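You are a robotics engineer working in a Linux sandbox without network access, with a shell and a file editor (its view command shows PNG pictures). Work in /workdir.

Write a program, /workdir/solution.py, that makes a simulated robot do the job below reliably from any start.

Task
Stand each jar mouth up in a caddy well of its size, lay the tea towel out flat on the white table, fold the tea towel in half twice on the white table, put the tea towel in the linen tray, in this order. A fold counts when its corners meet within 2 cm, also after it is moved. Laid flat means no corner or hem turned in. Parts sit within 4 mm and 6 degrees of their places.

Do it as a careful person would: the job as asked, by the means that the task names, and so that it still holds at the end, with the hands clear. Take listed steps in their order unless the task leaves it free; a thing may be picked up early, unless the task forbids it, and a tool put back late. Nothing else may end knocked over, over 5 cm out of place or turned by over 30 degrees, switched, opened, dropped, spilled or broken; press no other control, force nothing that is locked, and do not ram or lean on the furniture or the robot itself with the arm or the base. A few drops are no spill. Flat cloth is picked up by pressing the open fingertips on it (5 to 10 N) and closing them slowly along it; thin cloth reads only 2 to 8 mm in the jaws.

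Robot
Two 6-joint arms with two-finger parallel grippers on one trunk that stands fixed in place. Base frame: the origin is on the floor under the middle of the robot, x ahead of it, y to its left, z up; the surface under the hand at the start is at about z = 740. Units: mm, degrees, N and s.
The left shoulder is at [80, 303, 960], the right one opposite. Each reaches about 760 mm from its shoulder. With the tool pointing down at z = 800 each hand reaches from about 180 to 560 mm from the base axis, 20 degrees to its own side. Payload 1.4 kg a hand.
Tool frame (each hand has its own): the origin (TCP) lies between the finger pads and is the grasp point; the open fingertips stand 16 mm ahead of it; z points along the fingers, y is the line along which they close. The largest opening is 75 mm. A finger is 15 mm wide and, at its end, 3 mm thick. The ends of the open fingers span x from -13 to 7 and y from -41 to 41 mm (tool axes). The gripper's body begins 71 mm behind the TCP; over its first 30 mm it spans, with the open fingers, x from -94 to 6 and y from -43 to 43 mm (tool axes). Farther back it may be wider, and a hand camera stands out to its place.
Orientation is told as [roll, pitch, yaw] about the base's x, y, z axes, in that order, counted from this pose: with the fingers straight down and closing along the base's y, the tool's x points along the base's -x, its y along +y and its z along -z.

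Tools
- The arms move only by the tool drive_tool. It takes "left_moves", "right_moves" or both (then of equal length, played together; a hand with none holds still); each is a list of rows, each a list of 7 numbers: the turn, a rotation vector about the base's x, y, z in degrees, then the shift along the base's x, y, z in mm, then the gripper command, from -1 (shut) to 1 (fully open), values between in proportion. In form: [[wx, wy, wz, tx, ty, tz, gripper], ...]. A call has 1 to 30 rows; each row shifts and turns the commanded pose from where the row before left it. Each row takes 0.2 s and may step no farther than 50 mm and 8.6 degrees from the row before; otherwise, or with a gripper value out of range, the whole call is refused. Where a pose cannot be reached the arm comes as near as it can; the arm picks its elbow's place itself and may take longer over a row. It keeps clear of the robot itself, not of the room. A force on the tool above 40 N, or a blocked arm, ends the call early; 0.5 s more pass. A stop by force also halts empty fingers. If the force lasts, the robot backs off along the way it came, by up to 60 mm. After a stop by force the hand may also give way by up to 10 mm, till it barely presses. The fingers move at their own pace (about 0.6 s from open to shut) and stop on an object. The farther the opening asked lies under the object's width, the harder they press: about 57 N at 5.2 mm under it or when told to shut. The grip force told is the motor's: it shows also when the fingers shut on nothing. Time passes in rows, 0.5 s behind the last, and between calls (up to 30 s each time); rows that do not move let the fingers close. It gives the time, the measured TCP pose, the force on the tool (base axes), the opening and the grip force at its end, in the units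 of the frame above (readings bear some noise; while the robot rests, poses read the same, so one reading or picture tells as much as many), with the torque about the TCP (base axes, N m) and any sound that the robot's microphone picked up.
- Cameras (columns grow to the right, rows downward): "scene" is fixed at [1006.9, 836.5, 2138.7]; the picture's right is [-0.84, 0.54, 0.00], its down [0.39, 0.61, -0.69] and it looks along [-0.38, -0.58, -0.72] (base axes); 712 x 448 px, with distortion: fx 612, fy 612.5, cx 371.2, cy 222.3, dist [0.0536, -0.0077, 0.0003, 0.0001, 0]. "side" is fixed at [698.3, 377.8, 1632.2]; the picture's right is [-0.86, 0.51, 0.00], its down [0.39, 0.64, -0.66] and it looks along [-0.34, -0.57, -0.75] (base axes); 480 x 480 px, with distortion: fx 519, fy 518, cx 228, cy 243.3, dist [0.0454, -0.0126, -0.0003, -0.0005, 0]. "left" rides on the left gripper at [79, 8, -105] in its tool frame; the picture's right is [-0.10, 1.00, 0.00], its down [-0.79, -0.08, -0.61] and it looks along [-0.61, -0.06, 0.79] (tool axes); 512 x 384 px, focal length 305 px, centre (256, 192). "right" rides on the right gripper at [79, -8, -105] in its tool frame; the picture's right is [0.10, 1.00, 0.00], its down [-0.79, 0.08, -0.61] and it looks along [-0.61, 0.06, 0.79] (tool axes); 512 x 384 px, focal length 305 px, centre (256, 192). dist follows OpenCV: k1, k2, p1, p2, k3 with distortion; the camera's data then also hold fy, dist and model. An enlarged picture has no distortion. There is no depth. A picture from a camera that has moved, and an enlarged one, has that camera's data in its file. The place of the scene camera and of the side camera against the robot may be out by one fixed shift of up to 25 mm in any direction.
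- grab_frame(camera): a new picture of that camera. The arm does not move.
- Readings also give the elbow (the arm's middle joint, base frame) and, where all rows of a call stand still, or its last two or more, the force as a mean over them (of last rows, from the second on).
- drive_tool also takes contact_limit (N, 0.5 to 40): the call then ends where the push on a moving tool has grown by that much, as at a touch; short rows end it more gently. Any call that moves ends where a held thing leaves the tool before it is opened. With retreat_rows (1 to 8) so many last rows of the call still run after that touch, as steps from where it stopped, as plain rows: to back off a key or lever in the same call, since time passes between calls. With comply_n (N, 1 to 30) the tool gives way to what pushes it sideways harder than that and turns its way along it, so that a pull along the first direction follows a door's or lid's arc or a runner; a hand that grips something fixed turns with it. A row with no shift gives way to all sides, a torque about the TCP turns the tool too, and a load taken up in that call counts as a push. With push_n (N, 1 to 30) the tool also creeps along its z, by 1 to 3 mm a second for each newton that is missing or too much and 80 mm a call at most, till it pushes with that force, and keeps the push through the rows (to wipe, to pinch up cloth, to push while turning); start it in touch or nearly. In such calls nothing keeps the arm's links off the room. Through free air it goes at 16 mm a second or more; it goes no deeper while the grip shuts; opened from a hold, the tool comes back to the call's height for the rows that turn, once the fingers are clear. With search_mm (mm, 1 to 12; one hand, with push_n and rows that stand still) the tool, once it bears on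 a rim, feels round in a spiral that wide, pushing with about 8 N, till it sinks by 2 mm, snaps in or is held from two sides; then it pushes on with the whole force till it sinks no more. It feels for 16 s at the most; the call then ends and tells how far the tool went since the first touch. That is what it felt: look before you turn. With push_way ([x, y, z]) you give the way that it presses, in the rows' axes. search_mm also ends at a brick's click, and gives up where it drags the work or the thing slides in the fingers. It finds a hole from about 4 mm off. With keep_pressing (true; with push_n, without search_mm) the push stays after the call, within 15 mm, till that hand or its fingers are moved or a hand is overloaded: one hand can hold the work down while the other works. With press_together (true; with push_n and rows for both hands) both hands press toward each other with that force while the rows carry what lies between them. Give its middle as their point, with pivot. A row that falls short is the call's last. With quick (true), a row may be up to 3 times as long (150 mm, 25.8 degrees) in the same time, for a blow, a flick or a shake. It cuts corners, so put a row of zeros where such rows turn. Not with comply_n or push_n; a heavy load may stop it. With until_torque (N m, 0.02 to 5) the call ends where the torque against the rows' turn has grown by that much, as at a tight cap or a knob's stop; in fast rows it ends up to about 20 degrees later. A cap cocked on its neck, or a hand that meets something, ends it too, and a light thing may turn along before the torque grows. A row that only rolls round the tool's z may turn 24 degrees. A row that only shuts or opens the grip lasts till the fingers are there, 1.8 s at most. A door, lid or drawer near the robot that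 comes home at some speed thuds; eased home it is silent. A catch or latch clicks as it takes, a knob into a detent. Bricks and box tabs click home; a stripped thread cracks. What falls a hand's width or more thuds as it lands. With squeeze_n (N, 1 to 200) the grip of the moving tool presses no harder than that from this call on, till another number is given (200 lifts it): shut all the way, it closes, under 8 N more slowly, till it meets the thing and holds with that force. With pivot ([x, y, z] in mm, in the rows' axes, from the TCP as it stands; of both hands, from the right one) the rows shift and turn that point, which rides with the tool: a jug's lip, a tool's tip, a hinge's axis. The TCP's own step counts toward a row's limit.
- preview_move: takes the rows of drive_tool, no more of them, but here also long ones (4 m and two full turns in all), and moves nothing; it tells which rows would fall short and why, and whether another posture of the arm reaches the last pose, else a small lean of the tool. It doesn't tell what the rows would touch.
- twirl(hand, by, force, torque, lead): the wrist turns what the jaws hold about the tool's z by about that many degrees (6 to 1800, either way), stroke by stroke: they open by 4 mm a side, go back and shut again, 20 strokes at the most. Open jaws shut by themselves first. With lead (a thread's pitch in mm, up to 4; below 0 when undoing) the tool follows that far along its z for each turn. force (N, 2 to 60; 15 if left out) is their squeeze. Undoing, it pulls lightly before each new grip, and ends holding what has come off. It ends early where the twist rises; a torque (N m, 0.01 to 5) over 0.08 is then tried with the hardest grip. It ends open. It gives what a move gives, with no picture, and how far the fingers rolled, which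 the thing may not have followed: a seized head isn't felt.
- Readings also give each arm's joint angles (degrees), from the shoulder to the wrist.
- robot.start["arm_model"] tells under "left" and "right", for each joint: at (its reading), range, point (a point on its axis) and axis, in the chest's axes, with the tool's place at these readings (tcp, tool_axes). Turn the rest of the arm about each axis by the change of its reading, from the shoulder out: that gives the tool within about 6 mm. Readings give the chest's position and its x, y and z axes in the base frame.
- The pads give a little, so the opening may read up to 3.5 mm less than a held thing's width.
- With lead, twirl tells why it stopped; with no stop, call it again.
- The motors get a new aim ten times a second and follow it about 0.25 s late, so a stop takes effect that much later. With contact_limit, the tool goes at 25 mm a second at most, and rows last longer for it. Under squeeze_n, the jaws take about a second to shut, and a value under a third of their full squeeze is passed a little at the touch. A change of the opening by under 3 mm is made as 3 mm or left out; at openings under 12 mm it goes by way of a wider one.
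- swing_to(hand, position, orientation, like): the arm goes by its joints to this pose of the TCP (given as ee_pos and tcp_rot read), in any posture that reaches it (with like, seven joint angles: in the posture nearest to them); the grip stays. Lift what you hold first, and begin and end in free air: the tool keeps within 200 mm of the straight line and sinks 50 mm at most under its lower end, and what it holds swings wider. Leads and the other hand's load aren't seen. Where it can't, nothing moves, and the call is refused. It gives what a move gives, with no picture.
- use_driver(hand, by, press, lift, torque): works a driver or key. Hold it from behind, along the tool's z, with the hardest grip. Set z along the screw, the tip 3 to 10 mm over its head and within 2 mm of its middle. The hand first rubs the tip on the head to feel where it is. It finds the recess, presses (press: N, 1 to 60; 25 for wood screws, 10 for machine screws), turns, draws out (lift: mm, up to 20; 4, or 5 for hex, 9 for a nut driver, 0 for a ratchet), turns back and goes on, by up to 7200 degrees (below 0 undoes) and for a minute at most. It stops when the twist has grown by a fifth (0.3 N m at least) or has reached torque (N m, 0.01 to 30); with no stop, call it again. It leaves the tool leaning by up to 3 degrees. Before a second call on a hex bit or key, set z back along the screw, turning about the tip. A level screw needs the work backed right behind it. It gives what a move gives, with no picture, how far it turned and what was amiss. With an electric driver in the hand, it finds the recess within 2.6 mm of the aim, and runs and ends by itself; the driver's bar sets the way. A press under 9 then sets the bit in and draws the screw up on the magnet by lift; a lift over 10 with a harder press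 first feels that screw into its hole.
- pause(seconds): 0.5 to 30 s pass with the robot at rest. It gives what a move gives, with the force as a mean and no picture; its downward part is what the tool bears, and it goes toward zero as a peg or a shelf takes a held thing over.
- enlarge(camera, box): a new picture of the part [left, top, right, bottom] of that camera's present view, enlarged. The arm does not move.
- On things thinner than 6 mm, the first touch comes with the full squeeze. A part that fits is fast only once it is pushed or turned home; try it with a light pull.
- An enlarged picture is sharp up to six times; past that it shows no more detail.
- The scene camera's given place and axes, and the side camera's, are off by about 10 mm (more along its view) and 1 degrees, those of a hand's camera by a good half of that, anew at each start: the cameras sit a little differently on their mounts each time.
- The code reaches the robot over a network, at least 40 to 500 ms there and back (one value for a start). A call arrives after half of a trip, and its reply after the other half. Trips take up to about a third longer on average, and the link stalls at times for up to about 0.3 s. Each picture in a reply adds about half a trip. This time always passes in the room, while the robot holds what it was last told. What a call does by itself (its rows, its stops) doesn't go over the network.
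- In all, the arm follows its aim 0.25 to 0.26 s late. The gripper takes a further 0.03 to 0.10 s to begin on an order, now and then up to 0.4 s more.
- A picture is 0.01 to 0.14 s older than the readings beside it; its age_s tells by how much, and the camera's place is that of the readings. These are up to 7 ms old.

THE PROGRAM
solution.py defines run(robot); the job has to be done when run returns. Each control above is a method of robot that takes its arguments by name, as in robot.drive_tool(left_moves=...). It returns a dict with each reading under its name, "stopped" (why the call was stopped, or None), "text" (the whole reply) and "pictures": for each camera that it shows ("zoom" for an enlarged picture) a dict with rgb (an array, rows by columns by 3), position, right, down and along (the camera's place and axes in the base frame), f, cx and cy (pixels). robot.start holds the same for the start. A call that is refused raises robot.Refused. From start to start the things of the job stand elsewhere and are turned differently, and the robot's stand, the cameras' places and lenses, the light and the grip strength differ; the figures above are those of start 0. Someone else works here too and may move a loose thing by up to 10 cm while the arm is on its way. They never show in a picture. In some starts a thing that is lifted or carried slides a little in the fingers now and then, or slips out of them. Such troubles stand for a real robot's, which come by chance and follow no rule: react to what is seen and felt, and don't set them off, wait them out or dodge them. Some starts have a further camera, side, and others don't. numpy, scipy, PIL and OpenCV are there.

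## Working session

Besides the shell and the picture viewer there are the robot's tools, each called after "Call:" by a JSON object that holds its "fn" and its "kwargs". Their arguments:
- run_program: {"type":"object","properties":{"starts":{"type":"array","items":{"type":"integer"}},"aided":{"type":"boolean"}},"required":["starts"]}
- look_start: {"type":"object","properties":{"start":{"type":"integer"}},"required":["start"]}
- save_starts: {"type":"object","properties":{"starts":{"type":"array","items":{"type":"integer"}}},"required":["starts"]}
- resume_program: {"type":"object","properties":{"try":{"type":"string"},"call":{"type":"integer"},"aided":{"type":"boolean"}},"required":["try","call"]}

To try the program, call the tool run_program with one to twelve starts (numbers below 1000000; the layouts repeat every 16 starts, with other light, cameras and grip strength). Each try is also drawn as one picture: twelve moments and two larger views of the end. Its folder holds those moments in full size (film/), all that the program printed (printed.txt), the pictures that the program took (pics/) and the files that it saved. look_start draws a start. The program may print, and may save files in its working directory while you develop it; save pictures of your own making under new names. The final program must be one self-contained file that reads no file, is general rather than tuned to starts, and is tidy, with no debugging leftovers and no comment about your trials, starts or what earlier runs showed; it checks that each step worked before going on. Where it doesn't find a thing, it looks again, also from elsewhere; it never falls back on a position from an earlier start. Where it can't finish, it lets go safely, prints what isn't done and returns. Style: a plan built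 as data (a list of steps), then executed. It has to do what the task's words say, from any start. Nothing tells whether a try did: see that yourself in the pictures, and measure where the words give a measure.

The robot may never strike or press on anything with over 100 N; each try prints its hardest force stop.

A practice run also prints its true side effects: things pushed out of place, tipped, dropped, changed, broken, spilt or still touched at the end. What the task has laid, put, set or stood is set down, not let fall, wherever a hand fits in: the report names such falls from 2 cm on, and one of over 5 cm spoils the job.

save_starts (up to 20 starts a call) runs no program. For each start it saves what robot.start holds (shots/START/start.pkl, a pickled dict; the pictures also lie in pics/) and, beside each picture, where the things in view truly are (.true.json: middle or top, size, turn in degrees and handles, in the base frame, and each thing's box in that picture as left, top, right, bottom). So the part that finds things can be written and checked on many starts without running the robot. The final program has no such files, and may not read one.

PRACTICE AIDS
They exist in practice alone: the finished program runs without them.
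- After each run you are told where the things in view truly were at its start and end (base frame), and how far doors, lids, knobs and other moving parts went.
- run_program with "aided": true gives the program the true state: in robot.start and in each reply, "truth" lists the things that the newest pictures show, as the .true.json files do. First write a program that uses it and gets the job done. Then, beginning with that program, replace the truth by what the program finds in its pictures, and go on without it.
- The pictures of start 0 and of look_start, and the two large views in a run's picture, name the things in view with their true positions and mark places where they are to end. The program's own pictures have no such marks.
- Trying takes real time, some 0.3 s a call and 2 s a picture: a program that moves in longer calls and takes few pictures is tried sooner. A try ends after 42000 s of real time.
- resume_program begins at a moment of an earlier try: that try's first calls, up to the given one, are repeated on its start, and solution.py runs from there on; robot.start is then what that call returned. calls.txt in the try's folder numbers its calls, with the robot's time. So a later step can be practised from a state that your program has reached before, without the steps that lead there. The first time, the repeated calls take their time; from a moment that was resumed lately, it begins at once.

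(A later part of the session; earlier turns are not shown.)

```bash
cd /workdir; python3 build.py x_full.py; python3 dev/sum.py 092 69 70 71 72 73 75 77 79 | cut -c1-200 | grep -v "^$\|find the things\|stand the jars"
```

```text
3523 lines
== 092_start69
   STEP lay the tea towel out flat r493
    t228 a0.19 r58 o0.24 > TOP_LAYER c2.8
    t254 a0.55 r166 o0.58 > CORNER c4.0
    t278 a0.99 r40 o0.98 err[8 3 2 62] z[17 1 1 1] > CORNER c2.1
    t302 a1.00 r18 o1.0 err[8 3 3 13] z[13 1 7 1] > CORNER c8.2
    t344 a0.95 r16 o0.96 err[5 12 3 2] z[7 16 4 1] > CORNER c4.1
    t379 a0.98 r12 o0.98 err[8 2 4 4] z[16 1 2 3] > CORNER c7.8
    t412 a0.88 r15 o0.89 err[7 16 13 8] z[12 1 6 1] > CORNER c4.2
    t434 a0.94 r14 o0.95 err[10 14 10 6] z[19 1 1 1] > CORNER c7.7
    t456 a0.77 r17 o0.77 > CORNER c3.7
    t478 a1.01 r9 o1.0 err[5 10 5 6] z[6 1 1 1]
   STEP fold the tea towel in half r2001 > MIDDLE c2.6
    t517 a0.49 r12 o0.5 gaps[3 8 312 312 314 310]
   STEP fold the tea towel in half again r2178 > RESTING_TOUCH c3.8
    t539 a0.47 r16 o0.49 gaps[3 7 298 300 302 295] > HOOK c19.4
    t597 a0.33 r47 o0.36
   STEP FAILED the corners of the folded tea towel do not meet r2605
   STEP lay the tea towel out flat r2612 > TOP_LAYER c4.5
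    t627 a0.66 r149 o0.69 > CORNER c3.8
    t649 a0.97 r16 o0.97 err[4 12 9 13] z[1 16 1 16] > CORNER c6.5
    t683 a0.82 r18 o0.84 > CORNER c2.4
    t705 a1.00 r14 o0.99 err[4 11 2 19] z[1 16 1 16] > CORNER c8.4
    t751 a0.78 r47 o0.8 > CORNER c9.8
    t782 a0.98 r13 o0.97 err[18 15 5 19] z[6 20 1 16]
   STEP fold the tea towel in half r3757 > RESTING_TOUCH c3.7
    t807 a0.99 r13 o0.98 err[11 15 3 16] z[1 21 1 14] > MIDDLE c1.5
    t848 a0.49 r12 o0.51 gaps[34 30 299 299 321 278] > NUDGE c0.3
    t873 a0.49 r12 o0.51 gaps[33 30 297 298 319 277]
   STEP fold the tea towel in half again r4141 > RESTING_TOUCH c3.7
    t894 a0.49 r11 o0.5 gaps[35 27 296 291 315 273] > HOOK c21.9
    t965 a0.23 r31 o0.27 gaps[28 19 35 33 40 16]
   ENOUGH r4699 c284
   END ma r4699 c284
== 092_start70
   STEP lay the tea towel out flat r375
    t175 a0.20 r51 o0.24 > TOP_LAYER c2.2
    t201 a0.31 r108 o0.36 > TOP_LAYER c3.7
    t235 a0.77 r29 o0.78 > CORNER c3.8
    t257 a0.85 r16 o0.85 > CORNER c6.6
    t279 a0.91 r28 o0.92 err[1 4 29 8] z[1 1 27 1] > CORNER c3.8
    t309 a1.01 r12 o1.0 err[3 4 3 5] z[8 1 8 4]
   STEP fold the tea towel in half r1293 > MIDDLE c1.0
    t347 a0.48 r15 o0.5 gaps[6 45 287 312 306 293]
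   STEP fold the tea towel in half again r1474 > RESTING_TOUCH c4.7
    t369 a0.45 r15 o0.47 gaps[6 46 273 293 288 279] > HOOK c18.9
    t432 a0.23 r19 o0.27 gaps[22 26 42 20 24 37] > NUDGE c0.3
    t451 a0.23 r14 o0.27 gaps[21 26 35 19 16 34]
   STEP put the tea towel in the linen tray r2094 > WIDE_TOUCH c6.2
    t477 a0.23 r24 o0.26 gaps[21 39 36 40 20 35] > WIDE_TOUCH c1.0
    t495 a0.24 r13 o0.26 gaps[21 38 35 40 20 35] > SCOOP c7.0
    t520 a0.24 r18 o0.27 gaps[22 29 48 14 23 38] > NUDGE c4.5
    t541 a0.23 r18 o0.27 gaps[21 31 46 14 19 38] > NUDGE c3.8
    t560 a0.24 r19 o0.27 gaps[21 33 47 13 18 39] > NUDGE c6.5
    t578 a0.24 r17 o0.28 gaps[21 34 47 15 17 38] > NUDGE c6.6
    t597 a0.24 r20 o0.28 gaps[22 33 46 17 17 38]
   STEP take the hands clear r2631
   END ma r2634 c123
== 092_start71
   STEP lay the tea towel out flat r362
    t167 a0.18 r32 o0.23 > TOP_LAYER c3.0
    t193 a0.25 r133 o0.32 > TOP_LAYER c2.4
    t217 a0.45 r147 o0.49 > TOP_LAYER c2.6
    t239 a0.38 r27 o0.42 > TOP_LAYER c4.6
    t265 a0.32 r54 o0.38 > CORNER c3.9
    t289 a0.40 r29 o0.42 > TOP_LAYER c4.2
    t313 a0.40 r24 o0.43 gaps[203 274 41 179 261 192] > CORNER c6.4
    t336 a0.63 r53 o0.66 > CORNER c11.0
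    t359 a0.41 r112 o0.45 > CORNER c10.5
    t383 a0.38 r24 o0.43 > TOP_LAYER c11.9
    t408 a0.33 r47 o0.37 > TOP_LAYER c2.5
    t434 a0.35 r31 o0.39 > TOP_LAYER c2.7
    t459 a0.40 r30 o0.43
   STEP FAILED the tea towel does not come to lie flat r2900
   STEP lay the tea towel out flat r2910 > TOP_LAYER c3.2
    t488 a0.45 r36 o0.48 > CORNER c3.9
    t512 a0.46 r43 o0.5 > TOP_LAYER c2.8
    t538 a0.26 r33 o0.32 > TOP_LAYER c3.1
    t577 a0.34 r120 o0.39 > CORNER c6.1
    t600 a0.63 r49 o0.67 > CORNER c3.7
    t622 a0.89 r23 o0.89 err[16 1 1 55] z[7 7 12 47] > CORNER c4.1
    t644 a0.79 r24 o0.8 > CORNER c6.3
    t666 a0.61 r22 o0.63
   ENOUGH r4563 c183
   END ma r4563 c183
== 092_start72
   STEP lay the tea towel out flat r357
    t172 a0.21 r33 o0.25 > TOP_LAYER c2.7
    t197 a0.43 r124 o0.47 > TOP_LAYER c3.3
    t221 a0.31 r40 o0.35 > TOP_LAYER c3.2
    t259 a0.32 r40 o0.37 > TOP_LAYER c3.0
    t285 a0.40 r161 o0.44 > CORNER c4.9
    t309 a0.51 r182 o0.54 > CORNER c8.7
    t333 a0.44 r153 o0.45 > TOP_LAYER c2.7 !!something slipped from the finge
    t365 a0.46 r144 o0.45 > TOP_LAYER c3.0
    t410 a0.33 r92 o0.36 > TOP_LAYER c2.9
    t435 a0.27 r33 o0.31 > TOP_LAYER c3.6
    t462 a0.27 r98 o0.31 > TOP_LAYER c4.6
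    t494 a0.23 r85 o0.27 > TOP_LAYER c2.9
    t519 a0.23 r25 o0.27
   STEP FAILED the tea towel does not come to lie flat r3347
   STEP lay the tea towel out flat r3359 > TOP_LAYER c5.0
    t545 a0.23 r35 o0.27 > TOP_LAYER c3.1
    t570 a0.48 r154 o0.53 > TOP_LAYER c3.0
    t592 a0.32 r45 o0.34 > TOP_LAYER c3.4
    t619 a0.56 r22 o0.58 > TOP_LAYER c4.1
    t642 a0.84 r28 o0.85
   ENOUGH r4564 c160
   END ma r4564 c160
== 092_start73
   STEP lay the tea towel out flat r370
    t183 a0.17 r35 o0.23 > TOP_LAYER c4.8
    t207 a0.36 r94 o0.39 > TOP_LAYER c5.6
    t233 a0.30 r70 o0.34 > TOP_LAYER c5.2 !!swing_to was refused: it found n
   STEP FAILED swing_to was refused: it found no way there; not r1056
   STEP lay the tea towel out flat r1071
   STEP FAILED a move fell short: right hand out of reach appro r1219
   END ma r1234 c40
== 092_start75
   STEP lay the tea towel out flat r345
    t178 a0.22 r65 o0.25 > TOP_LAYER c16.8
    t207 a0.51 r194 o0.54 > CORNER c8.3
    t239 a0.88 r25 o0.9 err[30 18 12 6] z[6 1 22 1] > CORNER c11.1
    t260 a0.98 r19 o0.98 err[4 6 4 13] z[1 4 14 1] > CORNER c9.3
    t292 a0.75 r15 o0.77 > CORNER c8.1
    t315 a0.88 r19 o0.9 err[5 29 13 12] z[6 1 1 2] > CORNER c10.4
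    t335 a0.99 r12 o0.99 err[6 4 1 16] z[2 6 1 1]
   STEP fold the tea towel in half r1494 > RESTING_TOUCH c5.5
    t356 a0.97 r13 o0.99 err[13 4 4 4] z[3 6 5 1] > MIDDLE c3.0
    t391 a0.52 r10 o0.51 gaps[10 21 315 312 320 307]
   STEP fold the tea towel in half again r1743 > RESTING_TOUCH c6.7
    t410 a0.45 r25 o0.49 gaps[10 19 311 309 316 304] > RESTING_TOUCH c11.0
    t424 a0.36 r23 o0.41 gaps[11 18 292 299 298 294]
   STEP FAILED the corners of the folded tea towel do not meet r2006
   STEP lay the tea towel out flat r2013 > TOP_LAYER c10.6
    t449 a0.27 r28 o0.32 gaps[19 70 194 190 203 182] > TOP_LAYER c21.0
    t473 a0.51 r29 o0.55 > TOP_LAYER c8.1
    t496 a0.46 r24 o0.49 > CORNER c7.9
    t519 a0.55 r30 o0.57 > TOP_LAYER c6.7
    t543 a0.71 r18 o0.74 > TOP_LAYER c17.6
    t574 a0.49 r187 o0.54 > CORNER c16.0
    t595 a0.76 r21 o0.76 > CORNER c9.5
    t619 a0.53 r31 o0.56 > TOP_LAYER c16.7
    t646 a0.43 r109 o0.48 > TOP_LAYER c17.7
    t671 a0.28 r103 o0.33 > TOP_LAYER c18.1
    t699 a0.29 r95 o0.35 > TOP_LAYER c1.5
    t718 a0.36 r54 o0.4
   STEP FAILED the tea towel does not come to lie flat r4354
   STEP lay the tea towel out flat r4364 > TOP_LAYER c15.4
    t747 a0.46 r165 o0.5
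   ENOUGH r4607 c330
   END ma r4607 c330
== 092_start77
   STEP lay the tea towel out flat r590
    t294 a0.23 r34 o0.24 > TOP_LAYER c3.2
    t318 a0.37 r107 o0.41 > TOP_LAYER c7.5
    t355 a0.23 r120 o0.39 > TOP_LAYER c1.8
    t375 a0.28 r28 o0.33 gaps[263 286 62 13 262 290] > TOP_LAYER c5.9
   STEP FAILED the tea towel is not in sight r1585
   STEP lay the tea towel out flat r1595
   STEP FAILED the tea towel is not in sight r1640
   END ma r1648 c103
== 092_start79
   STEP lay the tea towel out flat r363
    t174 a0.22 r36 o0.26 > TOP_LAYER c5.9
    t200 a0.38 r41 o0.4 > CORNER c6.0
    t224 a0.71 r33 o0.72 > TOP_LAYER c6.1 !!something slipped from the finge
    t270 a0.74 r46 o0.74 > CORNER c5.3 !!something slipped from the finge
    t294 a0.73 r59 o0.74 > CORNER c7.2
    t318 a0.78 r41 o0.77 > CORNER c10.1
    t341 a0.82 r22 o0.83 > CORNER c4.8
    t366 a0.73 r19 o0.76 > CORNER c7.5
    t388 a0.60 r30 o0.64 > CORNER c10.1
    t410 a0.58 r18 o0.59 > TOP_LAYER c4.4
    t442 a0.82 r39 o0.8 > CORNER c6.8
    t466 a0.69 r12 o0.7 > CORNER c2.9
    t489 a1.00 r15 o0.99 err[4 3 6 14] z[12 6 6 6]
   STEP FAILED the tea towel does not come to lie flat r2541
   STEP lay the tea towel out flat r2545 > CORNER c4.6
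    t524 a1.01 r14 o0.99 err[6 1 9 9] z[11 6 10 10]
   STEP fold the tea towel in half r2683 > RESTING_TOUCH c2.8
    t549 a0.96 r10 o0.95 err[7 1 8 4] z[9 6 10 12]
   STEP FAILED the corners of the folded tea towel do not meet r2773
   STEP lay the tea towel out flat r2778 > CORNER c4.9
    t584 a0.99 r15 o0.99 err[4 4 7 13] z[9 7 9 11] > CORNER c5.6
    t618 a0.99 r18 o0.97 err[3 5 6 11] z[10 7 9 9] > CORNER c10.9
    t651 a0.83 r25 o0.84 > CORNER c4.6
    t673 a0.96 r23 o0.96 err[5 3 3 14] z[10 6 7 4] > CORNER c5.5
    t705 a1.00 r21 o0.99 err[6 3 3 15] z[9 9 8 3] > CORNER c10.7
    t740 a0.71 r27 o0.71 > CORNER c10.9
    t762 a0.63 r21 o0.66 > CORNER c11.6
    t784 a0.71 r27 o0.68 > CORNER c4.5 !!the fingers do not catch the tow
    t831 a0.67 r25 o0.69 > CORNER c11.1
    t853 a0.67 r26 o0.69 > CORNER c4.3
    t877 a0.93 r29 o0.93 err[7 10 1 26] z[1 1 3 1]
   ENOUGH r4630 c292
   END ma r4630 c292
```

```bash
cd /workdir && cat dev/pick.py; grep "HAUL\|see_towel" runs/092_start68/out.txt | sed 's/array(//g; s/\.,/,/g' | cut -c1-150 | sed -n 16,50p
```

```text
# pick.py COLS RUN start:tag,tag ...
import sys,os,cv2,numpy as np
cols=int(sys.argv[1]); run=sys.argv[2]; ims=[]; H=min(449,1560//cols)
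for a in sys.argv[3:]:
    s,tags=a.split(':')
    for t in tags.split(','):
        im=cv2.imread(f'/workdir/runs/{run}_start{s}/t{t}.png'); cv2.putText(im,f's{s}',(60,16),0,.6,(0,0,200),2); ims.append(cv2.resize(im,(H,H),interpolation=cv2.INTER_AREA))
ims+=[0*ims[0]]*(-len(ims)%cols); cv2.imwrite('/workdir/view/a.png',np.vstack([np.hstack(ims[i:i+cols]) for i in range(0,len(ims),cols)]))
[354 789s r1665 c79] HAUL Haul CORNER c3.7 gap71 turn13 r [ 579 -119]>[ 659 -135] l [618  52]>[659 129]
[379 859s r1811 c81] see_towel ('t379', 'area 0.90 seen 1.00 rag 26', 'sides', [391, 241, 396, 321.]), 'true', [336, 355, 289, 266, 495, 384], [1, 1, 
[379 859s r1821 c90] HAUL Haul CORNER c8.1 gap53 turn3 l [300  91]>[287 129] r [ 290 -119]>[ 287 -135]
[403 927s r1986 c93] see_towel ('t403', 'area 0.68 seen 1.00 rag 22', 'sides', [264, 326, 285, 286.]), 'true', [317, 255, 277, 296, 434, 370], [ 3, 17
[403 927s r1995 c101] HAUL Haul CORNER c3.5 gap63 turn-10 r [585 -60]>[ 659 -135] l [547 155]>[659 129]
[427 997s r2155 c103] see_towel ('t427', 'area 0.98 seen 1.00 rag 28', 'sides', [393, 307, 382, 312.]), 'true', [381, 350, 275, 297, 494, 431], [ 5, 2
[434 1017s r2180 c113] HAUL Haul CORNER c7.7 gap57 turn6 l [319 101]>[287 129] r [ 295 -113]>[ 287 -135]
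[460 1086s r2333 c116] see_towel ('t460', 'area 0.77 seen 1.00 rag 29', 'sides', [282, 310, 319, 316.]), 'true', [323, 277, 260, 299, 428, 388], [ 3, 
[460 1086s r2340 c123] HAUL Haul CORNER c3.5 gap66 turn-1 r [ 569 -105]>[ 659 -135] l [565 116]>[659 129]
[486 1157s r2458 c125] see_towel ('t486', 'area 0.97 seen 1.00 rag 31', 'sides', [392, 310, 373, 307.]), 'true', [388, 348, 275, 300, 496, 434], [ 4, 
[490 1170s r2477 c135] HAUL Haul CORNER c7.6 gap46 turn5 l [324  99]>[287 129] r [ 306 -105]>[ 287 -135]
[513 1231s r2606 c138] see_towel ('t513', 'area 0.78 seen 1.00 rag 21', 'sides', [287, 341, 304, 304.]), 'true', [329, 276, 261, 299, 443, 375], [ 1, 
[513 1231s r2618 c147] HAUL Haul CORNER c3.6 gap64 turn-6 r [588 -79]>[ 659 -135] l [565 139]>[659 129]
[537 1301s r2732 c149] see_towel ('t537', 'area 0.98 seen 1.00 rag 33', 'sides', [393, 303, 382, 317.]), 'true', [387, 351, 285, 297, 497, 440], [1, 1
[537 1301s r2742 c159] HAUL Haul CORNER c4.5 gap74 turn4 r [ 662 -119]>[ 659 -135] l [677 103]>[659 129]
[561 1373s r2875 c161] see_towel ('t561', 'area 0.99 seen 1.00 rag 25', 'sides', [398, 306, 377, 315.]), 'true', [383, 343, 285, 292, 492, 432], [ 1, 
[569 1394s r2905 c172] HAUL Haul CORNER c7.9 gap61 turn3 l [306  97]>[287 129] r [ 293 -122]>[ 287 -135]
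[595 1463s r3096 c175] see_towel ('t595', 'area 0.67 seen 1.00 rag 26', 'sides', [249, 308, 317, 273.]), 'true', [301, 231, 264, 296, 409, 356], [ 1, 
[595 1463s r3105 c183] HAUL Haul CORNER c3.5 gap64 turn-11 r [575 -79]>[ 659 -135] l [534 138]>[659 129]
[619 1534s r3251 c186] see_towel ('t619', 'area 0.97 seen 1.00 rag 19', 'sides', [396, 305, 368, 313.]), 'true', [385, 348, 283, 293, 496, 434], [1, 2
[633 1580s r3296 c196] HAUL Haul CORNER c4.5 gap71 turn2 r [ 669 -113]>[ 659 -135] l [675 107]>[659 129]
[659 1656s r3453 c199] see_towel ('t659', 'area 0.99 seen 1.00 rag 26', 'sides', [397, 308, 377, 315.]), 'true', [386, 353, 284, 294, 501, 434], [1, 1
[668 1681s r3482 c209] HAUL Haul CORNER c7.8 gap70 turn4 l [311  93]>[287 129] r [ 295 -132]>[ 287 -135]
[694 1750s r3643 c212] see_towel ('t694', 'area 0.73 seen 1.00 rag 41', 'sides', [304, 297, 308, 298.]), 'true', [293, 257, 270, 299, 432, 354], [1, 1
[694 1750s r3651 c219] HAUL Haul CORNER c3.5 gap68 turn-4 r [568 -89]>[ 659 -135] l [553 135]>[659 129]
[720 1824s r3819 c222] see_towel ('t720', 'area 1.01 seen 1.00 rag 31', 'sides', [309, 392, 315, 394.]), 'true', [379, 360, 281, 302, 506, 432], [1, 1
[720 1824s r3829 c232] HAUL Haul CORNER c7.8 gap52 turn-3 l [300  54]>[287 129] r [ 313 -155]>[ 287 -135]
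[746 1895s r4015 c234] see_towel ('t746', 'area 0.79 seen 1.00 rag 29', 'sides', [325, 320, 312, 291.]), 'true', [321, 279, 261, 298, 449, 364], [-6, 
[746 1895s r4024 c243] HAUL Haul CORNER c3.5 gap76 turn2 r [ 565 -111]>[ 659 -135] l [574 119]>[659 129]
[771 1964s r4159 c245] see_towel ('t771', 'area 0.98 seen 1.00 rag 30', 'sides', [384, 307, 384, 314.]), 'true', [381, 356, 281, 294, 502, 430], [1, 1
[771 1964s r4170 c256] HAUL Haul CORNER c4.5 gap75 turn2 r [ 665 -127]>[ 659 -135] l [671  96]>[659 129]
[797 2041s r4321 c258] see_towel ('t797', 'area 0.99 seen 1.00 rag 28', 'sides', [394, 307, 383, 314.]), 'true', [384, 348, 283, 295, 500, 429], [1, 1
[805 2066s r4351 c269] HAUL Haul CORNER c8.0 gap58 turn3 l [303  86]>[287 129] r [ 291 -128]>[ 287 -135]
[832 2133s r4507 c271] see_towel ('t832', 'area 0.71 seen 1.00 rag 44', 'sides', [287, 313, 296, 293.]), 'true', [278, 261, 251, 292, 425, 334], [1, 1
```

```bash
cd /workdir && python3 dev/pick.py 6 092 65:169,194,217,245,267,290,315,337,360,398,420,475 66:243,272,304,327,362,395,418,443,467,500,522,545
```

```text
(no output)
```

View /workdir/view/a.png

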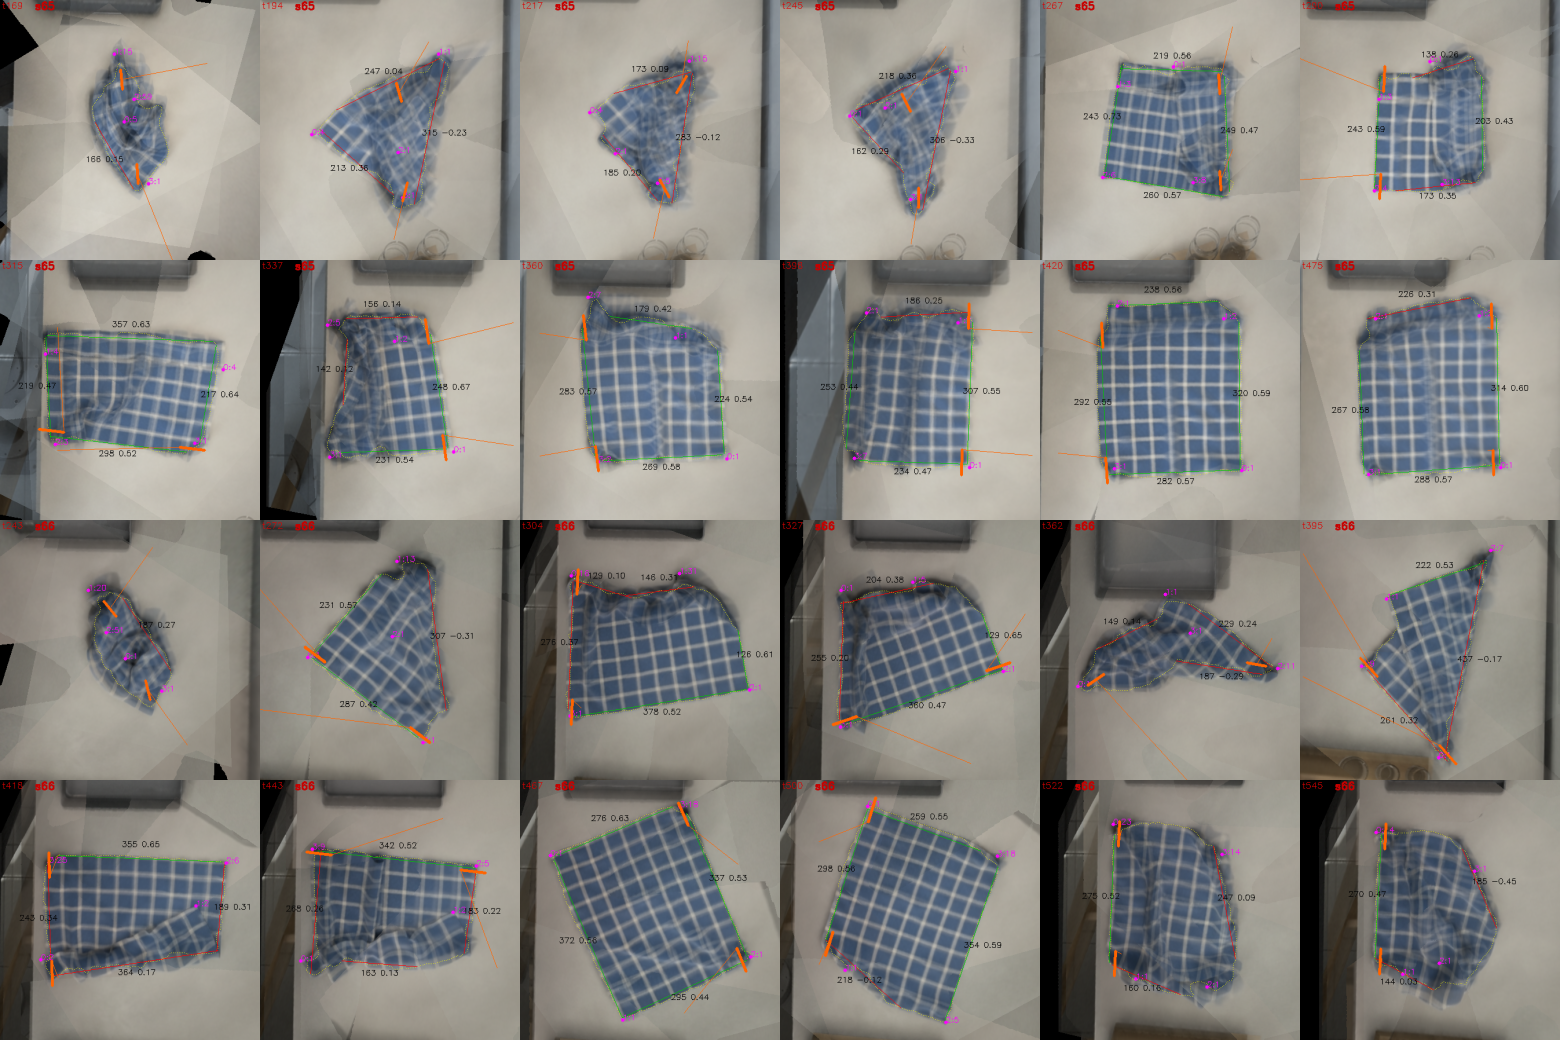

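```bash
cd /workdir; python3 dev/pick.py 6 092 68:177,202,227,250,274,298,322,354,379,403,427,537 72:172,197,221,259,285,309,333,365,410,435,570,592
```

```text
(no output)
```

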